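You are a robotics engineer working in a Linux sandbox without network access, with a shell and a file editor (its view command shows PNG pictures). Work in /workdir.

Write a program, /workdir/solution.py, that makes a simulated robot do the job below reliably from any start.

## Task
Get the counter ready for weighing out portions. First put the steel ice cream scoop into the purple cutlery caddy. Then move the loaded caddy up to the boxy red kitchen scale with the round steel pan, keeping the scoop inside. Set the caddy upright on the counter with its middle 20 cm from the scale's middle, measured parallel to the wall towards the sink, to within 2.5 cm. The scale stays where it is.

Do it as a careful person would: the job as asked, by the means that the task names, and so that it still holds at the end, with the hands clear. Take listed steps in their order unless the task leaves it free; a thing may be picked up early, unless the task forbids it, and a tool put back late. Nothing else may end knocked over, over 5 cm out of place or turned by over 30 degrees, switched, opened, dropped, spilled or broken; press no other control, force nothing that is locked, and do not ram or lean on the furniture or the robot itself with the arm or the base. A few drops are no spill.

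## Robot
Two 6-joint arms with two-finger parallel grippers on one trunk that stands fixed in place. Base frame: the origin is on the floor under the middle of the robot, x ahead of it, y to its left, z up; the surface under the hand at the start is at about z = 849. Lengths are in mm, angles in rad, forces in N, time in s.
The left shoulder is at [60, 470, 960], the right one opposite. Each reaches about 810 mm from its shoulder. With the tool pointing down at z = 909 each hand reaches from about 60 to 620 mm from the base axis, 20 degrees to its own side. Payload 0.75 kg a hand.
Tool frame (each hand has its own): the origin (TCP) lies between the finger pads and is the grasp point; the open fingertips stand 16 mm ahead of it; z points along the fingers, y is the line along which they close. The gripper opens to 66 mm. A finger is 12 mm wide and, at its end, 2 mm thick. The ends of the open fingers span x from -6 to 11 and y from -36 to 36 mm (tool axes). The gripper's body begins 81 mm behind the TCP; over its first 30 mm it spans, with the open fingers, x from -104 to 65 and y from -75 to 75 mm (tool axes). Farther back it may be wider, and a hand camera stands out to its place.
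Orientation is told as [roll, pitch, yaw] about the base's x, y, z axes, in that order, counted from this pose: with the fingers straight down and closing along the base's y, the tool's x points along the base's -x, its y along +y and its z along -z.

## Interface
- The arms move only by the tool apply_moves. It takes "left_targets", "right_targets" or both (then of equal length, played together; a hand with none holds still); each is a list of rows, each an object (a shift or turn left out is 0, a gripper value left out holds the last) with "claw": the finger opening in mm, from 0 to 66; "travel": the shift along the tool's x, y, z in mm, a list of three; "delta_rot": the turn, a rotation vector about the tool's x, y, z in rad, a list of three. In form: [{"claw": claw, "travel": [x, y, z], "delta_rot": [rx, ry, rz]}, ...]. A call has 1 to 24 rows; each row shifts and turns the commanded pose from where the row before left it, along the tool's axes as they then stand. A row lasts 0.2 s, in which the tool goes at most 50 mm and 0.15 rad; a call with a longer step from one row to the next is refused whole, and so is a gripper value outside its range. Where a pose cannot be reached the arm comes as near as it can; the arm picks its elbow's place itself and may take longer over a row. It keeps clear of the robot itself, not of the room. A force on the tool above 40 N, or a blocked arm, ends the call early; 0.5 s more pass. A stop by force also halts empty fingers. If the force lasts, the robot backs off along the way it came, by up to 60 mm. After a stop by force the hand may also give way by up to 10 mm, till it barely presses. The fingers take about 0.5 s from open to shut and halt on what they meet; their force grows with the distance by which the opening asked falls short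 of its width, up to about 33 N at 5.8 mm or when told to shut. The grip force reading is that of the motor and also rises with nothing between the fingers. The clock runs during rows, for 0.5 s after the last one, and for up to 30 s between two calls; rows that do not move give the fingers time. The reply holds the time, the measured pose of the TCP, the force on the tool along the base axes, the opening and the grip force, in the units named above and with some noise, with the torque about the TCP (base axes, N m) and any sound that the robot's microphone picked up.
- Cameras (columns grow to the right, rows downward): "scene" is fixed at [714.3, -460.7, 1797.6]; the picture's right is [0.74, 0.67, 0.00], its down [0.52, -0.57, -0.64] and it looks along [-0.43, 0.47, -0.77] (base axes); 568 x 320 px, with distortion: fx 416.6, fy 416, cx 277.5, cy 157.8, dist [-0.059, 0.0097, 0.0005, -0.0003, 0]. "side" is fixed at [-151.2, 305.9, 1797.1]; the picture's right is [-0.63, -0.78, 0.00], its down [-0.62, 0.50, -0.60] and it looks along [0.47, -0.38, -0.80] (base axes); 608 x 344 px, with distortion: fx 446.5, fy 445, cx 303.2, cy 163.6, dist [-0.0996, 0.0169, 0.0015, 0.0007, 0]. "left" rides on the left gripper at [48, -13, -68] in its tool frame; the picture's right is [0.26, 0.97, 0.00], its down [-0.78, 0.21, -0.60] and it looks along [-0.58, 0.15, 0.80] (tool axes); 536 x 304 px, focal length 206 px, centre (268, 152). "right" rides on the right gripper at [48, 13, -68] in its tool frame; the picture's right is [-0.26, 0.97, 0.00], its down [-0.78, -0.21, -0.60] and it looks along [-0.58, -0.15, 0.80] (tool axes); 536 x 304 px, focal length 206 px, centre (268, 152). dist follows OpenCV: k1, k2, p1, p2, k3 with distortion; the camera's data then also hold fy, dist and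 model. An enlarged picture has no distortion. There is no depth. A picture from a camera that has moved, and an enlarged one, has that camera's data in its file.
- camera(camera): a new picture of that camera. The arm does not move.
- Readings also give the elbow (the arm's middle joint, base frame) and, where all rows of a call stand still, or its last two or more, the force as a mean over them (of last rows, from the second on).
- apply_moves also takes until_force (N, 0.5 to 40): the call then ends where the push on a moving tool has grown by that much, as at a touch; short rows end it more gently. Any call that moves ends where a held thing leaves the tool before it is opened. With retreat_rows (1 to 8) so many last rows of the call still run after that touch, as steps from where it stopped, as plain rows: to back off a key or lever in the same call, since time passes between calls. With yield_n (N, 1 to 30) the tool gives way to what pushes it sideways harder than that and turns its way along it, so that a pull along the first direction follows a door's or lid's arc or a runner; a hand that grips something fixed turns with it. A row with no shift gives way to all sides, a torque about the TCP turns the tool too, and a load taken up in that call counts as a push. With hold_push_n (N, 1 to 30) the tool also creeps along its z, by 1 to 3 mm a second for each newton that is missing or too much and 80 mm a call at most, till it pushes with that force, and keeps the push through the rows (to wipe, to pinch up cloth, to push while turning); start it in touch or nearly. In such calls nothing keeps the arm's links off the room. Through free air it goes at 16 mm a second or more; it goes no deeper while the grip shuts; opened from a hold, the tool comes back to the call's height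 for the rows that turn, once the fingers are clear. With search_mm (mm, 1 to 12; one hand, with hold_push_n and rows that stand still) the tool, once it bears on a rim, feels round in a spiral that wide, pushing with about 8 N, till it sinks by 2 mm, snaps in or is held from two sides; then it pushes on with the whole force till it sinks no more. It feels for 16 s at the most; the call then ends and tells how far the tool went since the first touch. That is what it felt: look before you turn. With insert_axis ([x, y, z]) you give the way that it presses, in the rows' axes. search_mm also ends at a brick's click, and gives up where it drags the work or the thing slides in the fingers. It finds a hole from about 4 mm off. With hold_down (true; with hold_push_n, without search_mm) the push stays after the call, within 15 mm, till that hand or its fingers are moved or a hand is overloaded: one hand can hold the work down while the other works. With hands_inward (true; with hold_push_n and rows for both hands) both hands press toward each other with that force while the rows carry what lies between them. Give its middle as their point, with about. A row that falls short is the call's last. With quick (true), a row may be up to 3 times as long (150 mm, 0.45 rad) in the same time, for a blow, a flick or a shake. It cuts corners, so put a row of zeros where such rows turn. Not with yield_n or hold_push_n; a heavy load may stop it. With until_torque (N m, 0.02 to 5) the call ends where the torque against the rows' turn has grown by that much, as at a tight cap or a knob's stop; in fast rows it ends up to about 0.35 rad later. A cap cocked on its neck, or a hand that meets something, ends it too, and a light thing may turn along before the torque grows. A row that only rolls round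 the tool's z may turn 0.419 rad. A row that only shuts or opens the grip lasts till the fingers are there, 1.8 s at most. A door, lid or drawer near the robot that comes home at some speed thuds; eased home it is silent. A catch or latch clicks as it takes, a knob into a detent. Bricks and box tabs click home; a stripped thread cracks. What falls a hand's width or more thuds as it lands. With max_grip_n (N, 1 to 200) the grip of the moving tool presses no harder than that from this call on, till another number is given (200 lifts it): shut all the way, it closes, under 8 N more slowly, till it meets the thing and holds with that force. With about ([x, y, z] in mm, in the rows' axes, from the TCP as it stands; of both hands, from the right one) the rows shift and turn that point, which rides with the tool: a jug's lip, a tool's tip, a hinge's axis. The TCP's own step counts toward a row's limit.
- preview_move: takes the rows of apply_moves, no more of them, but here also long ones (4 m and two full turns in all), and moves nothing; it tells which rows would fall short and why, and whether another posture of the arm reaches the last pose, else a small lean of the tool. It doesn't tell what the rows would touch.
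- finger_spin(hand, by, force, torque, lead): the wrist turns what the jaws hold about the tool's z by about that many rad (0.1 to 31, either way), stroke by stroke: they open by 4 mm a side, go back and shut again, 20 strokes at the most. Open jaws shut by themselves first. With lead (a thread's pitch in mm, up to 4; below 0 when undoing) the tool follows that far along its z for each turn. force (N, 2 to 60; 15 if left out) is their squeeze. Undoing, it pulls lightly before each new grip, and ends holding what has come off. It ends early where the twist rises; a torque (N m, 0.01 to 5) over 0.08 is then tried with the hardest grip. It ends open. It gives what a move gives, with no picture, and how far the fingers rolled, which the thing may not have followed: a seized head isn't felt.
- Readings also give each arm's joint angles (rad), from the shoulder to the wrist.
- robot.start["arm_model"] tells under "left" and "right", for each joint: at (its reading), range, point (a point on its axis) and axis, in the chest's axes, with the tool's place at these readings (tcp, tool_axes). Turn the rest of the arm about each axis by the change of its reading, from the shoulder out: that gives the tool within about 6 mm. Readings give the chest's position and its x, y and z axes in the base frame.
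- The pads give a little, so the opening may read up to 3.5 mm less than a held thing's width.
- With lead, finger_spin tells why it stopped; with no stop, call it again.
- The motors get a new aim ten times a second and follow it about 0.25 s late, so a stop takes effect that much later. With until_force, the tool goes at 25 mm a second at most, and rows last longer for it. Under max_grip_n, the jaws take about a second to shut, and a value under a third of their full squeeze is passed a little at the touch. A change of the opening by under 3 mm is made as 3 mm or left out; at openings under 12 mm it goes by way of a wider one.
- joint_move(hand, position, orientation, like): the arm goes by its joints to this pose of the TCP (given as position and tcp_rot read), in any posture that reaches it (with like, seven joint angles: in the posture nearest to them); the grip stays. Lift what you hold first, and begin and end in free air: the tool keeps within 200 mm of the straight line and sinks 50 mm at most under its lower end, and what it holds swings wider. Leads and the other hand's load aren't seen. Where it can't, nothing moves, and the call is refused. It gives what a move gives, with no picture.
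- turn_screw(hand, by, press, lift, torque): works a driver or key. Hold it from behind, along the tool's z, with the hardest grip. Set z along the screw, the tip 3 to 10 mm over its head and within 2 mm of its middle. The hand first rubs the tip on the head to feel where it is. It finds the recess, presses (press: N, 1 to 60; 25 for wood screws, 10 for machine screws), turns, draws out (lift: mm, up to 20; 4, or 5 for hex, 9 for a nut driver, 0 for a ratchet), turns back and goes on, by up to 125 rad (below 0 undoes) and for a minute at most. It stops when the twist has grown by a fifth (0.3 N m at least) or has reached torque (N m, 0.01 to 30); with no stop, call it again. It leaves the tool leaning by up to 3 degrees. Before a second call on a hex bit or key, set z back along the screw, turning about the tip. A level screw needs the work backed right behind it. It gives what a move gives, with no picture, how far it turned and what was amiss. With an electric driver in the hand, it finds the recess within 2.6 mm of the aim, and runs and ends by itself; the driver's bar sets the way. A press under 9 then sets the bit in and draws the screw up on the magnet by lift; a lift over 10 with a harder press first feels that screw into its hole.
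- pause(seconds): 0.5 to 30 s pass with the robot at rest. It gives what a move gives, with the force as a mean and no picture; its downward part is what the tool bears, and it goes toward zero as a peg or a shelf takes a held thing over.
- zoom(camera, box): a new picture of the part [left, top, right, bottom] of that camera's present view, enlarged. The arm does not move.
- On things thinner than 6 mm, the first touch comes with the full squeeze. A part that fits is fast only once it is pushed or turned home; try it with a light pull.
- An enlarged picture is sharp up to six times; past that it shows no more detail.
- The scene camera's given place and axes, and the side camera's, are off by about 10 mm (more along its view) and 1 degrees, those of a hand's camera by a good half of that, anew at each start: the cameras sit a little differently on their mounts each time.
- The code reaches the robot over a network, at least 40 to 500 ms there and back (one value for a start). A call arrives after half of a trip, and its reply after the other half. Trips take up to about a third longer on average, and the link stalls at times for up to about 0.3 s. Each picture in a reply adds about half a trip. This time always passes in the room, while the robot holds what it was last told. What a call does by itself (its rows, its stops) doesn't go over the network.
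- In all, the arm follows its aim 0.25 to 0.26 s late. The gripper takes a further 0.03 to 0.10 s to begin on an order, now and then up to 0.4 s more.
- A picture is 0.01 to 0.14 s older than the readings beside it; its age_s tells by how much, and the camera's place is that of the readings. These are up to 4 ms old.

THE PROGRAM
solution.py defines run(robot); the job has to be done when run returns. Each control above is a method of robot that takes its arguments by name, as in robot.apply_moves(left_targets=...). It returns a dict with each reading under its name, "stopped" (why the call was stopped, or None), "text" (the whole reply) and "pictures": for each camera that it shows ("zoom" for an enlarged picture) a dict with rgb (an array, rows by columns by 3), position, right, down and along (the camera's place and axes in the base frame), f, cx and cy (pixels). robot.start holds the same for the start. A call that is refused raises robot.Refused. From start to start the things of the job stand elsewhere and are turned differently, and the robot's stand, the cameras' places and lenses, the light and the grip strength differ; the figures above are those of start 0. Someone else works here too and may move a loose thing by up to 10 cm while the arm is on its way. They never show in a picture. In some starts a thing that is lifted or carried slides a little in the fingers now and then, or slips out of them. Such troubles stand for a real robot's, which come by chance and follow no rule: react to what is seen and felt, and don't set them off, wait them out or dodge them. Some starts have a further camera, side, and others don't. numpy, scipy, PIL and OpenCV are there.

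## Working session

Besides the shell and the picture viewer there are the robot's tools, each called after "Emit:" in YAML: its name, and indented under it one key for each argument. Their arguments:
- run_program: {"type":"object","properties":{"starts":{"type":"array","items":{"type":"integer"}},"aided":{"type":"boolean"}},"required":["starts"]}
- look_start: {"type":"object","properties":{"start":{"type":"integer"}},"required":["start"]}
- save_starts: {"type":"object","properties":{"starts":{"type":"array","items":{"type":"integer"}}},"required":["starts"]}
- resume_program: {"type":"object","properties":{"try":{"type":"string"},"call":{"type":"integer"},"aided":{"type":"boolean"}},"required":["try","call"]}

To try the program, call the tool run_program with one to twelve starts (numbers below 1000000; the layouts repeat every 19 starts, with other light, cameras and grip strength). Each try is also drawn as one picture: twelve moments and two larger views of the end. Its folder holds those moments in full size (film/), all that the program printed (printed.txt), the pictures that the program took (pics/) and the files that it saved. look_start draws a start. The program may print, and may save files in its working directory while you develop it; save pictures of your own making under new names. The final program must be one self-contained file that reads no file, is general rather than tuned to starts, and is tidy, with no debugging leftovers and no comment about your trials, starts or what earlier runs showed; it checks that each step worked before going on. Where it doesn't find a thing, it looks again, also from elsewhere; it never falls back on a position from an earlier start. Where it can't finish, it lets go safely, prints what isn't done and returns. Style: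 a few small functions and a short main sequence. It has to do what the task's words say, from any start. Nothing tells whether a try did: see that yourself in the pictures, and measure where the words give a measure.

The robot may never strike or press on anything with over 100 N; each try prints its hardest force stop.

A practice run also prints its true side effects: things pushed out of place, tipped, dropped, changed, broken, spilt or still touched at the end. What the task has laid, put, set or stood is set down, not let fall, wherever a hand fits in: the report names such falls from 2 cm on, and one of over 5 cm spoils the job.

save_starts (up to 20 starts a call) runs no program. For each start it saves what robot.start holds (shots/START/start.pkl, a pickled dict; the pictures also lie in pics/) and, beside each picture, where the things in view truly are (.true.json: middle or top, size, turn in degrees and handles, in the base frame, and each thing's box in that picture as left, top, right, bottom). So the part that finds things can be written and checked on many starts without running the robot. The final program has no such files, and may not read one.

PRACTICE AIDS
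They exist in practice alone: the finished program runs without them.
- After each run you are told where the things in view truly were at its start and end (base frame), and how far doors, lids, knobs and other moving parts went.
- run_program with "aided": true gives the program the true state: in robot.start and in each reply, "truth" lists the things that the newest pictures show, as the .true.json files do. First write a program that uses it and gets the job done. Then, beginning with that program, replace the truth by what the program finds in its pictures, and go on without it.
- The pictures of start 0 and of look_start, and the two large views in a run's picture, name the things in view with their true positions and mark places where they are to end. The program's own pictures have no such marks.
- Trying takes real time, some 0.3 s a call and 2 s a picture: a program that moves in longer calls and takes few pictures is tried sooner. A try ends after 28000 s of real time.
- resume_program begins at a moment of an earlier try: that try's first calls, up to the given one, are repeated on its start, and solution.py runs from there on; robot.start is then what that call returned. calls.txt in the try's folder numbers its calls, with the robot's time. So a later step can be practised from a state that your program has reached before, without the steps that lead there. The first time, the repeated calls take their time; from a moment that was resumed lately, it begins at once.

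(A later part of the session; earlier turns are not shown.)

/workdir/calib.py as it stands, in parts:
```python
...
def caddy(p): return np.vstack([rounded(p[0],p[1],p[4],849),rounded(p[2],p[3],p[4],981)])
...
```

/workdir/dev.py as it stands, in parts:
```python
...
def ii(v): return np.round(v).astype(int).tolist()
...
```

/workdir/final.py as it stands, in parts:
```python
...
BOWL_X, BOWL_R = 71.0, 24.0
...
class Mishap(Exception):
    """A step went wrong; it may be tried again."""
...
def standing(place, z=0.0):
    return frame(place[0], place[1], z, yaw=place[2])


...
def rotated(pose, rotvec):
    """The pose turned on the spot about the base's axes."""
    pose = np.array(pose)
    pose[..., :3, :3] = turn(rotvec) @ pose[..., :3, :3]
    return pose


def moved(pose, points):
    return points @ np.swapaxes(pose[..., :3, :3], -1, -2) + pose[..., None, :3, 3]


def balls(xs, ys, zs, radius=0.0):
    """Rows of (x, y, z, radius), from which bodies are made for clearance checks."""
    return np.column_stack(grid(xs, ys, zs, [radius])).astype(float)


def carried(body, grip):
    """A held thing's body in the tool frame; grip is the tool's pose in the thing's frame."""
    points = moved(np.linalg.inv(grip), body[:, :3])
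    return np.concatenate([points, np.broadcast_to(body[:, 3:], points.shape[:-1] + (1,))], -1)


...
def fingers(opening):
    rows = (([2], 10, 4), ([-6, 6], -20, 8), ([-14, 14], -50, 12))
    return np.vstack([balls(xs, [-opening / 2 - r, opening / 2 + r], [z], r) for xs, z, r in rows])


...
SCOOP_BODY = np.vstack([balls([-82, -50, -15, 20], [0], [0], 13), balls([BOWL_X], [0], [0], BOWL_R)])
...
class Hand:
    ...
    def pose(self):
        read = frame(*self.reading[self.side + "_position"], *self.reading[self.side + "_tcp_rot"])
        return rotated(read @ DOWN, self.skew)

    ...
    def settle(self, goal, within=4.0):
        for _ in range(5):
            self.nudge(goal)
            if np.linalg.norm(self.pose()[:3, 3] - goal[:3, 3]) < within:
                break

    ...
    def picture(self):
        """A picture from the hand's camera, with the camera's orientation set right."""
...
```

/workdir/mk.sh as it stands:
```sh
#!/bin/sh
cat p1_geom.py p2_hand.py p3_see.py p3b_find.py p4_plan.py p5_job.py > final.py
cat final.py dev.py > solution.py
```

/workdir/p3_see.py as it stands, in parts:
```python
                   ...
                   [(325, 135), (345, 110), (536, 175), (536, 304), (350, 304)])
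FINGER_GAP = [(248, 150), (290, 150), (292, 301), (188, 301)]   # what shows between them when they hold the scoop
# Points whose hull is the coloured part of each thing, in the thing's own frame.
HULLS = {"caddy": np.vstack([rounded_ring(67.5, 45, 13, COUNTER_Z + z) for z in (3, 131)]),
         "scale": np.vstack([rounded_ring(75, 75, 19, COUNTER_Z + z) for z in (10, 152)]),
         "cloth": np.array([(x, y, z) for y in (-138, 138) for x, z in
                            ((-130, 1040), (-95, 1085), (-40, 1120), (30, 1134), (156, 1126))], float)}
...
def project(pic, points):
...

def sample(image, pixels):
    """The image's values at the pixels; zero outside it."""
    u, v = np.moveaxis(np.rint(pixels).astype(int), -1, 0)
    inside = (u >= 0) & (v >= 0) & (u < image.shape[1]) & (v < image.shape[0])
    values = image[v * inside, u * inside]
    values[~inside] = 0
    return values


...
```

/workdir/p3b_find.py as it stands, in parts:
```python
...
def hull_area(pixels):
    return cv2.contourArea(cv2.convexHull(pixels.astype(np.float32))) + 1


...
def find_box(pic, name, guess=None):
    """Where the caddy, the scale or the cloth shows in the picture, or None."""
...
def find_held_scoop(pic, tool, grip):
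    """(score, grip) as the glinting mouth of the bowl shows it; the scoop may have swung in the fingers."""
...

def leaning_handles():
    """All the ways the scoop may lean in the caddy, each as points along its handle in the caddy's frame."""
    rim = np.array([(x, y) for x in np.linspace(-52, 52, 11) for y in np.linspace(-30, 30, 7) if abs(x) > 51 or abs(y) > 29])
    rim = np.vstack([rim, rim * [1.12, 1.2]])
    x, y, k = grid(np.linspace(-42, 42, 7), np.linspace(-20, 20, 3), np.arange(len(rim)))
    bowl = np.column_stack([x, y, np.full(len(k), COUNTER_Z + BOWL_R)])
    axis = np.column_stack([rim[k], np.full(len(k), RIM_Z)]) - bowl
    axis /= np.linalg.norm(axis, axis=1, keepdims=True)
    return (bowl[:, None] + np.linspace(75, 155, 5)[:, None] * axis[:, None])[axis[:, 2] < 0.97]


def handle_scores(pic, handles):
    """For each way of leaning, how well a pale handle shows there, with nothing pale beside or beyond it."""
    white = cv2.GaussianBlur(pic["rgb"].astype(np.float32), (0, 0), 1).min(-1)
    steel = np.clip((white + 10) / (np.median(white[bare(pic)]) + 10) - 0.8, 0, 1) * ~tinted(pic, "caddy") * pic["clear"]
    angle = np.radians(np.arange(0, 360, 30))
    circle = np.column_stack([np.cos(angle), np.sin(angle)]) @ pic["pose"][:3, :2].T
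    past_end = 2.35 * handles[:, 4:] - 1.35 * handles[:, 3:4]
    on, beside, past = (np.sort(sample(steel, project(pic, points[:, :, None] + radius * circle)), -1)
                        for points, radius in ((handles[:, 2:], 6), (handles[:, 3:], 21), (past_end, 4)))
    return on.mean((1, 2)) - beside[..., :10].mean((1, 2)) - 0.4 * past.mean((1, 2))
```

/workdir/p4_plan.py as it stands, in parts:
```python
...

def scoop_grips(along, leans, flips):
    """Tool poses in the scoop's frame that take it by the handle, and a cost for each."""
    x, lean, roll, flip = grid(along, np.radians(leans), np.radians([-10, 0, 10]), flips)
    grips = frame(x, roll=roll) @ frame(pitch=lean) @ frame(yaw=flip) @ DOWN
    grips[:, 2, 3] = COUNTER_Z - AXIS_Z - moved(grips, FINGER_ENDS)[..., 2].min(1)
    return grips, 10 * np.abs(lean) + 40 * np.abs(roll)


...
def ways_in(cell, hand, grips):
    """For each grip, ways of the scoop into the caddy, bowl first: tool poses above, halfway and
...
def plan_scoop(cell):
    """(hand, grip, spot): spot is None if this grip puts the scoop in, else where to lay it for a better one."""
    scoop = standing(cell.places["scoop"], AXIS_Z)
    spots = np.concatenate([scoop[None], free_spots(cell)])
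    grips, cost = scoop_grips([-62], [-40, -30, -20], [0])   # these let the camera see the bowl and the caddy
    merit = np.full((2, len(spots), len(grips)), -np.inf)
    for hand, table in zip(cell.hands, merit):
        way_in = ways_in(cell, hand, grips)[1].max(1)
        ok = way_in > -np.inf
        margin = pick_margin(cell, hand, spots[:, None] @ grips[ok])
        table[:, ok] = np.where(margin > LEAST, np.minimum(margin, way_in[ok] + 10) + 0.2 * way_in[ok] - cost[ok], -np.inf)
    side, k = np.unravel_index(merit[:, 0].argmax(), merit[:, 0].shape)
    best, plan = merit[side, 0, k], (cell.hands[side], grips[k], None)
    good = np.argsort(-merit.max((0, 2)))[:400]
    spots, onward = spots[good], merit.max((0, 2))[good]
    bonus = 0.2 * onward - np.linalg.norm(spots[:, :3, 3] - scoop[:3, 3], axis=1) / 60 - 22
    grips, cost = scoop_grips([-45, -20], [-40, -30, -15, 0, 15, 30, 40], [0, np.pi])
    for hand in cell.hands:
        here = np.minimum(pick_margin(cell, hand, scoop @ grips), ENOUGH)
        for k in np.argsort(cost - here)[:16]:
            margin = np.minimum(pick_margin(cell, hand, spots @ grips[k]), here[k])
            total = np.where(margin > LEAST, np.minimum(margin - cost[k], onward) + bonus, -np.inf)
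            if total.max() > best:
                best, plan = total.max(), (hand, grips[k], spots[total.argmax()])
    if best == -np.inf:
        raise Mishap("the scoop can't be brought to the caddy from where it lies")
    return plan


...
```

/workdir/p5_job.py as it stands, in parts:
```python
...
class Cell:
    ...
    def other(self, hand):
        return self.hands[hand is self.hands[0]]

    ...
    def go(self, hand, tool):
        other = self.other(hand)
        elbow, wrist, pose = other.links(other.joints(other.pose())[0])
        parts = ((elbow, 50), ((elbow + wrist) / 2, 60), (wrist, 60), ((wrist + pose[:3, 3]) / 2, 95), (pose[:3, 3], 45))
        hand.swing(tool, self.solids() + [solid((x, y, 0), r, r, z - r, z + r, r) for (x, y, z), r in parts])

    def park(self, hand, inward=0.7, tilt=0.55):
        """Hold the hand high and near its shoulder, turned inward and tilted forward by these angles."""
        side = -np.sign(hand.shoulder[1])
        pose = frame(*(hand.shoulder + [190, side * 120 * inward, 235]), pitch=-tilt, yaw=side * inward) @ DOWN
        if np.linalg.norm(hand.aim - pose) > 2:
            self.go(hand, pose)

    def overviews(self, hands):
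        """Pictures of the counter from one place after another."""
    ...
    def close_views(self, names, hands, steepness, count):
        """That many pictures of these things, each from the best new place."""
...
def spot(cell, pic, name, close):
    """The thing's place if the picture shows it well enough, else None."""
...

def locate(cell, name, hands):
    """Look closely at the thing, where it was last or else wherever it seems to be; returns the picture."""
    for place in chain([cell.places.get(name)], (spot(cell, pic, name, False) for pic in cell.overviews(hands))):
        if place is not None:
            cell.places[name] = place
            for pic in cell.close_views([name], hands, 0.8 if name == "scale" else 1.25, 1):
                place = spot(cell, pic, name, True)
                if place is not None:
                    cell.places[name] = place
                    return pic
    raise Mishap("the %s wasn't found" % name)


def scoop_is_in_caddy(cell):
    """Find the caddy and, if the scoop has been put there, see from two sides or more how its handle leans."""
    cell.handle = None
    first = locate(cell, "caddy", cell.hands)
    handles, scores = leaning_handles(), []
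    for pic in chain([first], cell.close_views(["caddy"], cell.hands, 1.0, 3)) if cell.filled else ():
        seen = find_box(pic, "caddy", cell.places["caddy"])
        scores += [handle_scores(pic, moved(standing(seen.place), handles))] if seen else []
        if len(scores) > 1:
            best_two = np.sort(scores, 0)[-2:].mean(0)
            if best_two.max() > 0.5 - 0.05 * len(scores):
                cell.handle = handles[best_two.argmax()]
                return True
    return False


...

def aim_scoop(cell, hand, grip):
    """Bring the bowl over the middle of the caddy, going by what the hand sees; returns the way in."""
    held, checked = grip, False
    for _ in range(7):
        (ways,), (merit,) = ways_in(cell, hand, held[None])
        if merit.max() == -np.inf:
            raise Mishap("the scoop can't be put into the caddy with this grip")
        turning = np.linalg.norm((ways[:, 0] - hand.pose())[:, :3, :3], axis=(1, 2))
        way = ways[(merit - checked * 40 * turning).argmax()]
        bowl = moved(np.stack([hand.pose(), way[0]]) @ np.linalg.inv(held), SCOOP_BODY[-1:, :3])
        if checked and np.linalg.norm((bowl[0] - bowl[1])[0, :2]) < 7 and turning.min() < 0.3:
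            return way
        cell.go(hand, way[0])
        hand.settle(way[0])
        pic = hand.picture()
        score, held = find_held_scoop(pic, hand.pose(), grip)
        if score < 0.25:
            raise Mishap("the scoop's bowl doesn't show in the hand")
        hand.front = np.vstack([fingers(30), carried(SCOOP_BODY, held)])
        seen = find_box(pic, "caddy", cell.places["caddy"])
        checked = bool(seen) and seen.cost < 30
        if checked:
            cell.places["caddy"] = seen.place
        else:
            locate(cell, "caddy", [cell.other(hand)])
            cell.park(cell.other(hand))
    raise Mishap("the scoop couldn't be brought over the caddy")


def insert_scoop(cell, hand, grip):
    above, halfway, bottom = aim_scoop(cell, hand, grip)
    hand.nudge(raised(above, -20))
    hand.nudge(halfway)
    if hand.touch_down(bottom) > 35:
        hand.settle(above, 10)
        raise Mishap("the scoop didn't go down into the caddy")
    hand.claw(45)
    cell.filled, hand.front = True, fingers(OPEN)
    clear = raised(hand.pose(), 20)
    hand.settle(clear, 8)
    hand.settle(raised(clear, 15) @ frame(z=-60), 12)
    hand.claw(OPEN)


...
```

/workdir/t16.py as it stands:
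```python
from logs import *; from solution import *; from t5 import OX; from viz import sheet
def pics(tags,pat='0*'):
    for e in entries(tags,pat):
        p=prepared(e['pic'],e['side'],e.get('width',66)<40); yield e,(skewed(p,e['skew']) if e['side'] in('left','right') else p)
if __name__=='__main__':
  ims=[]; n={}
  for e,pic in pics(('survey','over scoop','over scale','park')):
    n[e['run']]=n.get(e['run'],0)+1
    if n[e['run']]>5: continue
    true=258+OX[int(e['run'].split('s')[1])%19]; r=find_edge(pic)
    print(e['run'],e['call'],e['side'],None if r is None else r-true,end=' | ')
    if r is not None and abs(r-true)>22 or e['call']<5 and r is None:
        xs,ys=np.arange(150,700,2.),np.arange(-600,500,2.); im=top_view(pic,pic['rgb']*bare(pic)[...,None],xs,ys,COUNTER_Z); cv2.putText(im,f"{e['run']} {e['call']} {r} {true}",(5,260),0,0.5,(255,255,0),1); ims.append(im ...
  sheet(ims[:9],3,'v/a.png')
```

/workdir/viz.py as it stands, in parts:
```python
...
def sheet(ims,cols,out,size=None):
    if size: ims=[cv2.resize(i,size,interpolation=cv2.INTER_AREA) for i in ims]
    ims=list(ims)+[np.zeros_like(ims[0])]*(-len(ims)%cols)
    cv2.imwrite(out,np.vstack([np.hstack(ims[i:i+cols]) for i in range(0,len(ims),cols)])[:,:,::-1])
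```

View /workdir/v/a.png

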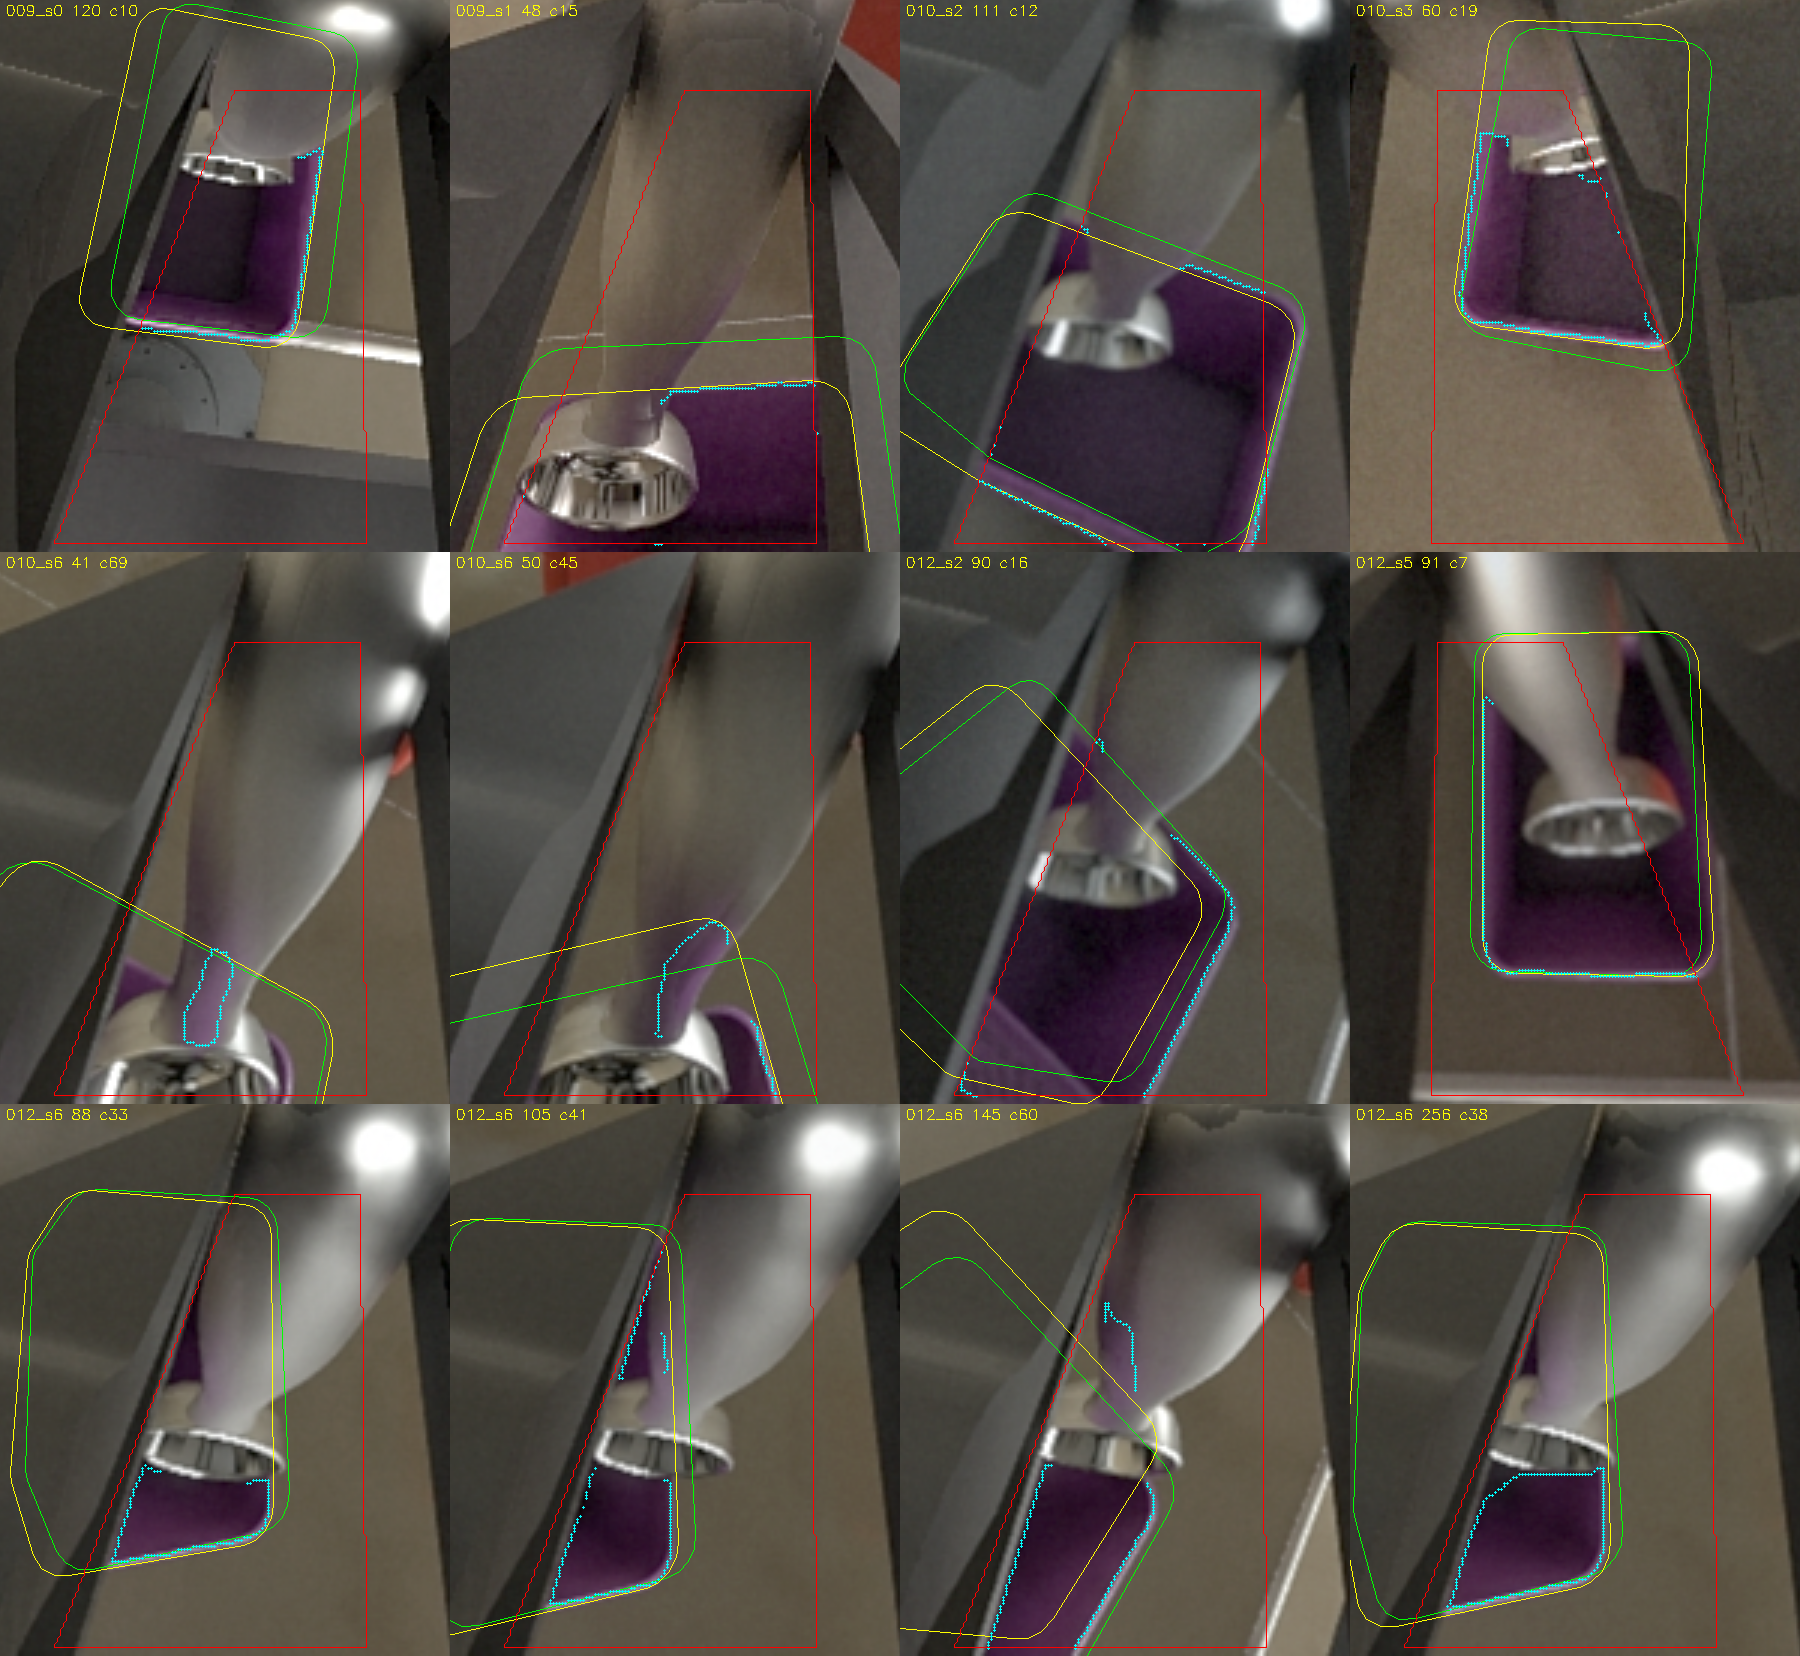

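```bash
cd /workdir; python - <<'E'
s=open('p3_see.py').read()
s=s.replace("FINGER_GAP = [(248, 150), (290, 150), (292, 301), (188, 301)] ","FINGER_GAP = [(256, 150), (290, 150), (292, 301), (197, 301)] ")
s=s.replace('''def sample(image, pixels):''','''def circles(pic, centres, radius):
    """Pixels of a circle that faces the camera round each centre."""
    angle = np.radians(np.arange(0, 360, 30))
    circle = np.column_stack([np.cos(angle), np.sin(angle)]) @ pic["pose"][:3, :2].T
    return project(pic, centres[..., None, :] + radius * circle)


def sample(image, pixels):''')
open('p3_see.py','w').write(s)
s=open('p3b_find.py').read()
s=s.replace('''    angle = np.radians(np.arange(0, 360, 30))
    circle = np.column_stack([np.cos(angle), np.sin(angle)]) @ pic["pose"][:3, :2].T
    past_end''','''    past_end''').replace("np.sort(sample(steel, project(pic, points[:, :, None] + radius * circle)), -1)","np.sort(sample(steel, circles(pic, points, radius)), -1)")
s=s.replace('''def leaning_handles():''','''def without_scoop(pic, scoop):
    """The picture with the scoop at that pose blanked out, since its steel mirrors the caddy."""
    mask = np.zeros(pic["clear"].shape, np.uint8)
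    for xs, radius in (([-30, 10], 14), ([10, 50], 11), ([BOWL_X], BOWL_R + 1)):
        pixels = circles(pic, moved(scoop, balls(xs, [0], [0])[:, :3]), radius)
        cv2.fillConvexPoly(mask, cv2.convexHull(np.int32(pixels).reshape(-1, 2)), 1)
    return dict(pic, rgb=pic["rgb"] * (1 - mask[..., None]), clear=pic["clear"] & (cv2.dilate(mask, np.ones((9, 9))) == 0))


def leaning_handles():''')
open('p3b_find.py','w').write(s)
E
./mk.sh; cat > t20.py <<'E'
from t16 import *
import sys
want=dict(a.split(':') for a in sys.argv[1:] if ':' in a); ims=[]
for e,pic in pics('aim_scoop',([a for a in sys.argv[1:] if ':' not in a]+['0*'])[0]):
    if 'grip' not in e: continue
    tool=rotated(e['pose'],e['skew']); sc,held=find_held_scoop(pic,tool,e['grip']); pic=without_scoop(pic,tool@np.linalg.inv(held))
    s=find_box(pic,'caddy',e['places']['caddy']); k=2
    print(e['run'],e['call'],s and (round(s.cost),round(hull_area(s.outline)),ii((s.place-e['places']['caddy'])[:2])),end=' | ')
    if str(e['call']) not in want.get(e['run'],'').split(','): continue
    im=cv2.resize(np.uint8(255*(pic['rgb']/255.)**0.7),None,fx=k,fy=k,interpolation=cv2.INTER_LINEAR)
    def draw(p,c): cv2.polylines(im,[cv2.convexHull(np.int32((project(pic,moved(standing(p),HULLS['caddy']))+.5)*k))],True,c,1)
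    if s:
        draw(s.place,(255,255,0))
        for u,v in s.outline: cv2.circle(im,(int((u+.5)*k),int((v+.5)*k)),1,(0,255,255),-1)
    cs=cv2.findContours(pic['clear'].astype(np.uint8),0,1)[0]; cv2.polylines(im,[c*k for c in cs],True,(255,0,0),1)
    x0=170 if e['side']=='left' else 536-170-150
    im=im[120*k:,x0*k:(x0+150)*k].copy(); cv2.putText(im,f"{e['run']} {e['call']} c{s and round(s.cost)}",(5,15),0,0.5,(255,255,0),1); ims.append(im)
if ims: sheet(ims,6,'v/a.png')
E
python t20.py 012_s6:88,105,145,256 010_s6:41,50 009_s0:120 009_s1:48 010_s2:111 010_s3:60 012_s2:90 012_s5:91
```

```text
009_s0 115 (5, 1472, [-4, 0]) | 009_s0 120 (5, 1238, [-2, 0]) | 009_s1 45 (73, 26, [16, 1]) | 009_s1 48 (7, 285, [1, 3]) | 010_s2 40 None | 010_s2 105 (7, 554, [14, 0]) | 010_s2 108 (12, 4672, [4, 4]) | 010_s2 111 (9, 5206, [0, 0]) | 010_s3 57 (6, 1828, [11, 11]) | 010_s3 60 (6, 1605, [0, -1]) | 010_s4 121 (9, 2016, [16, -4]) | 010_s4 125 (6, 2724, [-2, 0]) | 010_s6 41 None | 010_s6 50 (7, 34, [18, 1]) | 010_s6 59 None | 010_s6 68 None | 010_s6 77 None | 010_s6 87 None | 010_s6 96 (18, 367, [15, 1]) | 010_s6 138 None | 010_s6 147 None | 010_s6 156 None | 010_s6 169 None | 010_s6 181 None | 010_s6 193 None | 010_s6 206 None | 010_s6 251 (27, 2949, [9, 2]) | 010_s6 263 (37, 2710, [6, -11]) | 010_s6 275 (36, 2944, [7, -12]) | 010_s6 284 (47, 2602, [6, -8]) | 010_s6 293 (38, 2882, [6, -8]) | 010_s6 305 (44, 2780, [6, -1]) | 010_s6 318 (41, 2722, [5, 0]) | 010_s6 363 (24, 2819, [12, 2]) | 010_s6 375 (37, 2367, [9, -14]) | 010_s6 387 (36, 2568, [10, -13]) | 010_s6 398 (37, 2095, [10, -12]) | 010_s6 410 (35, 2192, [11, -12]) | 010_s6 422 (36, 2102, [11, -13]) | 010_s6 434 (35, 2218, [11, -11]) | 010_s6 478 (31, 2629, [7, 7]) | 010_s6 489 (45, 2527, [9, -3]) | 010_s6 498 (44, 2546,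 [11, -7]) | 010_s6 510 (33, 2838, [11, -5]) | 010_s6 523 (45, 3050, [9, 1]) | 010_s6 535 (37, 2184, [10, -5]) | 010_s6 547 (38, 2296, [12, -6]) | 010_s6 591 (25, 2880, [11, 1]) | 010_s6 602 (42, 2658, [10, -4]) | 010_s6 613 (40, 2708, [11, 2]) | 010_s6 623 (35, 2738, [9, -9]) | 010_s6 636 (39, 3278, [12, -5]) | 010_s6 646 (35, 2882, [9, -8]) | 010_s6 658 (38, 3126, [13, -4]) | 010_s6 705 None | 010_s6 717 None | 010_s6 730 None | 010_s7 50 (18, 3388, [7, 0]) | 012_s2 80 (6, 937, [14, 6]) | 012_s2 84 (12, 1574, [12, 5]) | 012_s2 90 (4, 1020, [-12, -9]) | 012_s3 44 (6, 2407, [5, 9]) | 012_s5 86 (9, 1258, [7, -11]) | 012_s5 91 (6, 1967, [2, -1]) | 012_s6 88 (6, 462, [8, -5]) | 012_s6 105 (12, 581, [6, 13]) | 012_s6 119 (17, 708, [5, 14]) | 012_s6 132 (14, 811, [4, 15]) | 012_s6 145 (33, 1580, [10, -2]) | 012_s6 161 (35, 1656, [8, -3]) | 012_s6 174 (35, 1584, [10, -4]) | 012_s6 227 (25, 1714, [4, 5]) | 012_s6 243 (33, 1913, [6, -2]) | 012_s6 256 (11, 839, [5, 10]) | 012_s6 269 (17, 1466, [3, 7]) | 012_s6 282 (16, 1320, [3, 5]) | 012_s6 295 (14, 1522, [4, 6]) | 012_s6 308 (31, 1602, [6, -3]) | 012_s6 356 (21, 616, [13, 5]) | 012_s6 369 (13, 1277, [6, 6]) | 012_s6 385 (8, 749, [7, 8]) | 012_s6 399 (26, 1205, [10, 3]) | 012_s6 413 (5, 822, [8, 9]) | 012_s6 427 (27, 1468, [10, 3]) | 012_s6 442 (27, 2128, [4, 4]) | 012_s6 495 (29, 2556, [3, 6]) | 012_s6 511 (15, 1008, [-1, 7]) | 012_s6 525 (36, 1832, [9, -10]) | 012_s6 538 (17, 1746, [0, 11]) | 012_s6 551 (16, 1205, [1, 9]) | 012_s6 567 (19, 1206, [1, 9]) | 012_s6 582 (15, 1266, [1, 8]) | 012_s6 628 (24, 1340, [3, 5]) | 012_s6 641 (6, 936, [2, 8]) | 012_s6 656 (6, 626, [3, 7]) | 012_s6 672 (24, 1703, [2, 3]) | 012_s6 685 (24, 1166, [7, 5]) | 012_s6 701 (7, 814, [2, 9]) | 012_s6 714 (25, 1772, [7, 6]) | 012_s6 761 (24, 1810, [2,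 5]) | 012_s6 775 (10, 942, [2, 8]) | 012_s6 792 (7, 650, [3, 10]) | 012_s6 808 (12, 797, [3, 10]) | 012_s6 821 (27, 1366, [9, -2]) | 012_s6 838 (6, 648, [2, 8]) | 012_s6 851 (28, 1714, [6, 3]) | 012_s6 901 (22, 1604, [6, 5]) | 012_s6 915 (26, 1245, [13, 4]) | 012_s6 928 (24, 1120, [12, 9]) | 012_s6 941 (24, 1251, [11, 11]) | 012_s6 954 (26, 1190, [13, 11]) | 012_s6 970 (26, 1213, [16, 14]) | 012_s6 987 (27, 1036, [12, 14]) | 012_s6 1038 (26, 2246, [-1, 4]) | 012_s6 1055 (13, 1232, [1, 9]) | 012_s6 1068 (11, 814, [1, 9]) | 012_s6 1081 (14, 920, [2, 10]) | 012_s6 1095 (19, 1479, [2, 10]) | 012_s6 1108 (13, 968, [1, 9]) | 012_s6 1123 (17, 1450, [1, 9]) | 012_s6 1172 (34, 2204, [0, 5]) | 012_s6 1189 (23, 1560, [0, 10]) | 012_s6 1202 (29, 2052, [1, 10]) | 012_s6 1216 (29, 1888, [0, 9]) | 012_s6 1230 (27, 1958, [0, 10]) | 012_s6 1243 (26, 5034, [11, 22]) | 012_s6 1248 (7, 378, [-10, 2]) | 012_s6 1295 (24, 1959, [2, 3]) | 012_s6 1308 (32, 6212, [15, 20]) | 012_s6 1321 (19, 1468, [11, 17]) | 012_s6 1334 (24, 6546, [13, 19]) | 012_s6 1347 (20, 1409, [7, 18]) | 012_s6 1360 (52, 6622, [-24, 23]) | 012_s6 1373 (20, 1489, [11, 18]) | 012_s6 1430 (22, 1502, [2, 3]) | 012_s6 1445 (6, 1156, [1, 9]) | 012_s6 1460 (6, 750, [1, 9]) | 012_s6 1473 (7, 881, [2, 9]) | 012_s6 1489 (6, 754, [1, 9]) | 012_s6 1503 (34, 5608, [-42, 24]) | 012_s6 1507 (10, 2338, [42, 1]) | 012_s6 1554 (4, 768, [0, -1]) | 012_s6 1571 (5, 534, [0, 10]) | 012_s6 1584 (8, 474, [1, 8]) | 012_s6 1597 (6, 807, [1, 9]) | 012_s6 1610 (20, 1720, [6, 13]) | 012_s6 1623 (22, 1484, [3, 8]) | 012_s6 1637 (23, 1682, [6, 13]) | 012_s6 1687 (5, 402, [4, -1]) | 012_s6 1703 (7, 1415, [2, 9]) | 012_s6 1720 (4, 648, [3, 11]) | 012_s6 1734 (23, 1470, [8, 14]) | 012_s6 1748 (6, 818, [3, 7]) | 012_s6 1761 (20, 1381, [7, 16]) | 012_s6 1774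 (38, 6374, [-38, 22]) | 
```

View /workdir/v/a.png

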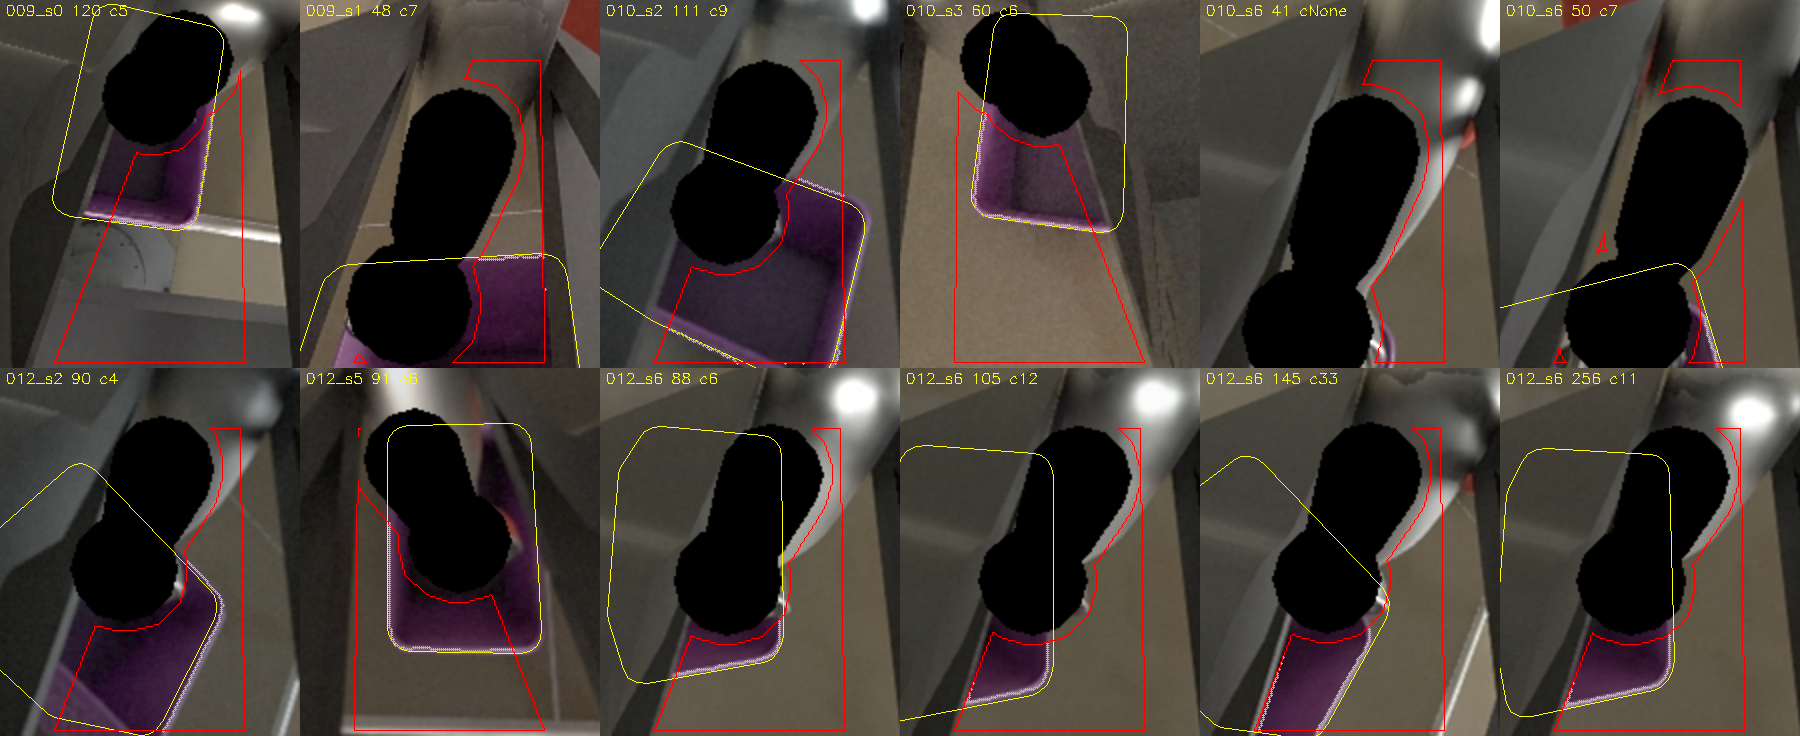

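```bash
cd /workdir; python - <<'E'
s=open('p3_see.py').read()
s=s.replace("FINGER_GAP = [(256, 150), (290, 150), (292, 301), (197, 301)] ","FINGER_GAP = [(261, 150), (290, 150), (292, 301), (203, 301)] ")
open('p3_see.py','w').write(s)
s=open('p5_job.py').read()
i=s.index('def aim_scoop'); j=s.index('def insert_scoop')
s=s[:i]+'''def sight_caddy(cell, hand, pic):
    """Correct the caddy's place by what the holding hand sees; if that is too little, the other hand looks first."""
    seen = find_box(pic, "caddy", cell.places["caddy"])
    if not (seen and seen.cost < 40 and hull_area(seen.outline) > 330):
        locate(cell, "caddy", [cell.other(hand)])
        cell.park(cell.other(hand))
        seen = find_box(pic, "caddy", cell.places["caddy"])
    if seen and seen.cost < 40:
        cell.places["caddy"] = seen.place


def aim_scoop(cell, hand, grip):
    """Bring the bowl over the middle of the caddy, going by what the hand sees; returns the way in."""
    held = grip
    for looks in range(6):
        (ways,), (merit,) = ways_in(cell, hand, held[None])
        if merit.max() == -np.inf:
            raise Mishap("the scoop can't be put into the caddy with this grip")
        turning = np.linalg.norm((ways[:, 0] - hand.pose())[:, :3, :3], axis=(1, 2))
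        best = (merit - 40 * looks * turning).argmax()
        bowl = moved(np.stack([hand.pose(), ways[best, 0]]) @ np.linalg.inv(held), SCOOP_BODY[-1:, :3])
        if looks and np.linalg.norm((bowl[0] - bowl[1])[0, :2]) < 6 + looks and turning[best] < 0.3:
            return ways[best]
        cell.go(hand, ways[best, 0])
        hand.settle(ways[best, 0])
        pic = hand.picture()
        score, held = find_held_scoop(pic, hand.pose(), grip)
        if score < 0.25:
            raise Mishap("the scoop's bowl doesn't show in the hand")
        hand.front = np.vstack([fingers(30), carried(SCOOP_BODY, held)])
        sight_caddy(cell, hand, without_scoop(pic, hand.pose() @ np.linalg.inv(held)))
    raise Mishap("the scoop couldn't be brought over the caddy")


'''+s[j:]
i=s.index('def locate'); j=s.index('def scoop_is_in_caddy')
s=s[:i]+'''def locate(cell, name, hands):
    """Look closely at the thing, where it was last or else wherever it seems to be; returns the picture."""
    known = dict(cell.places)
    for place in chain([known.get(name)], (spot(cell, pic, name, False) for pic in cell.overviews(hands))):
        if place is not None:
            cell.places[name] = place
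            for pic in cell.close_views([name], hands, 0.8 if name == "scale" else 1.25, 1):
                place = spot(cell, pic, name, True)
                if place is not None:
                    cell.places[name] = place
                    return pic
            cell.places = dict(known)
    raise Mishap("the %s wasn't found" % name)


'''+s[j:]
open('p5_job.py','w').write(s)

s=open('p4_plan.py').read()
s=s.replace('''    grips, cost = scoop_grips([-62], [-40, -30, -20], [0])   # these let the camera see the bowl and the caddy
''','''    grips, cost = scoop_grips([-62], [-40, -30, -20], [0], -30)   # these let the camera see the bowl and the caddy
''').replace('''def scoop_grips(along, leans, flips):''','''def scoop_grips(along, leans, flips, best_lean=0):''').replace("return grips, 10 * np.abs(lean) + 40 * np.abs(roll)","return grips, 10 * np.abs(lean - np.radians(best_lean)) + 40 * np.abs(roll)")
open('p4_plan.py','w').write(s)
E
cat t5.py; grep -n "012_2\|caddy" runs/012_start2/log.txt | tail -40 | cut -c1-170
```

```text
import sys,time
from data import *
from solution import *
from solution import _grip
OX={0:0,1:0,2:50,3:0,4:100,5:100,6:50,7:50,8:100,9:0,10:0,11:50,12:100,13:50,14:50,15:50,16:100,17:50,18:50}
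class Rb: pass
def mkcell(s):
    d,T=load(s); r=Rb(); r.start=d; cell=Cell(r); TRUE.clear(); TRUE.update(T)
    for n in NAMES:
        if NAMES[n] in T: cell.places[n]=true_place(n)
    cell.places.setdefault('cloth',np.array([589+OX[s],518,0.])); cell.places.setdefault('scale',np.array([572,-577,0.])); cell.edge=258+OX[s]
    return cell
if __name__=='__main__':
  for s in range(19):
    cell=mkcell(s); t=time.time()
    try:
        hand,grip,spot=plan_scoop(cell); out=[hand.side[0],_grip(grip)[1],None if spot is None else ii(spot[:2,3]),round(time.time()-t,1)]
        if spot is not None:
            cell.places['scoop']=np.r_[spot[:2,3],np.arctan2(spot[1,0],spot[0,0])]; hand,grip,spot=plan_scoop(cell); out+=['then',hand.side[0],_grip(grip)[1],spot is None]
        w,m=ways_in(cell,hand,grip[None]); u=-(w[0,m[0].argmax(),0]@np.linalg.inv(grip))[:2,0]; out+=['in',round(m.max()),np.round(u,2),'pick',pick_margin(cell,hand,(standing(cell.places['scoop'],AXIS_Z)@grip)[None]).round()]
    except Mishap as e: out=[e]
    print(s,*out)
1:7 survey edge 310.0 ('caddy',('e',[-6,3,-8])) ('scale',('e',[-13,0,1])) ('cloth',('e',[23,-7,1]))
3:13 look caddy right caddy (('e',[-11,-5,1]),'sh0.98 c7')
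13:54 look caddy right caddy (('e',[-20,6,0]),'sh0.98 c5')
20:80 aim_scoop left held 0.42 swing 0 ('bowl-caddy',[-21,-4])
21:80 aim_scoop left caddy (('e',[-4,11,2]),'sh0.35 c10')
22:84 aim_scoop left held 0.49 swing -0 ('bowl-caddy',[-13,-3])
23:84 aim_scoop left caddy (('e',[8,15,2]),'sh0.36 c15')
24:90 aim_scoop left held 0.47 swing -1 ('bowl-caddy',[4,3])
25:90 aim_scoop left caddy (('e',[7,13,1]),'sh0.49 c16')
28:110 look caddy right caddy (('e',[-10,-5,1]),'sh0.98 c7')
29:110 look caddy right caddy (('e',[-10,-5,1]),'sh0.98 c7')
30:110 look caddy right handle 0.81 [11,-34,1022] S[575,-9,930] y-142 t68 C[556,-14,915] y0 t0
34:120 move_caddy right caddy (('e',[-7,-10,1]),'sh0.59 c5')
35:121 move_caddy r claw 44 w44.0 [482,-34,1029] lag-7 S[575,-9,930] y-142 t68 C[556,-14,915] y0 t0
36:127 move_caddy r claw 0 w2.2 [480,-27,971] lag-26 S[552,-14,925] y-147 t70 C[546,-15,915] y1 t0
40:135 look caddy right caddy (('e',[-18,7,0]),'sh0.97 c7')
41:135 look caddy right caddy (('e',[-18,7,0]),'sh0.97 c7')
42:135 look caddy right handle 0.66 [56,22,986] S[555,-4,923] y-142 t71 C[554,-5,915] y8 t0
46:151 move_caddy right caddy (('e',[-4,-3,1]),'sh0.94 c7')
47:152 move_caddy r claw 44 w44.0 [521,-44,1023] lag-9 S[555,-4,923] y-142 t71 C[554,-5,915] y8 t0
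48:156 move_caddy r claw 0 w1.9 [557,-50,969] lag-9 S[556,-10,923] y-142 t70 C[554,-10,915] y9 t0
49:173 move_caddy touch 19
50:174 move_caddy r claw 36 w35.9 [541,-417,985] lag-13 S[573,-386,923] y173 t71 C[572,-385,915] y-36 t0
51:181 look caddy right caddy (('e',[-7,12,1]),'sh0.97 c7')
52:181 look caddy right caddy (('e',[-7,12,1]),'sh0.97 c7')
53:181 look caddy right handle 0.82 [58,34,990] S[573,-386,923] y173 t71 C[572,-385,915] y-36 t0
```

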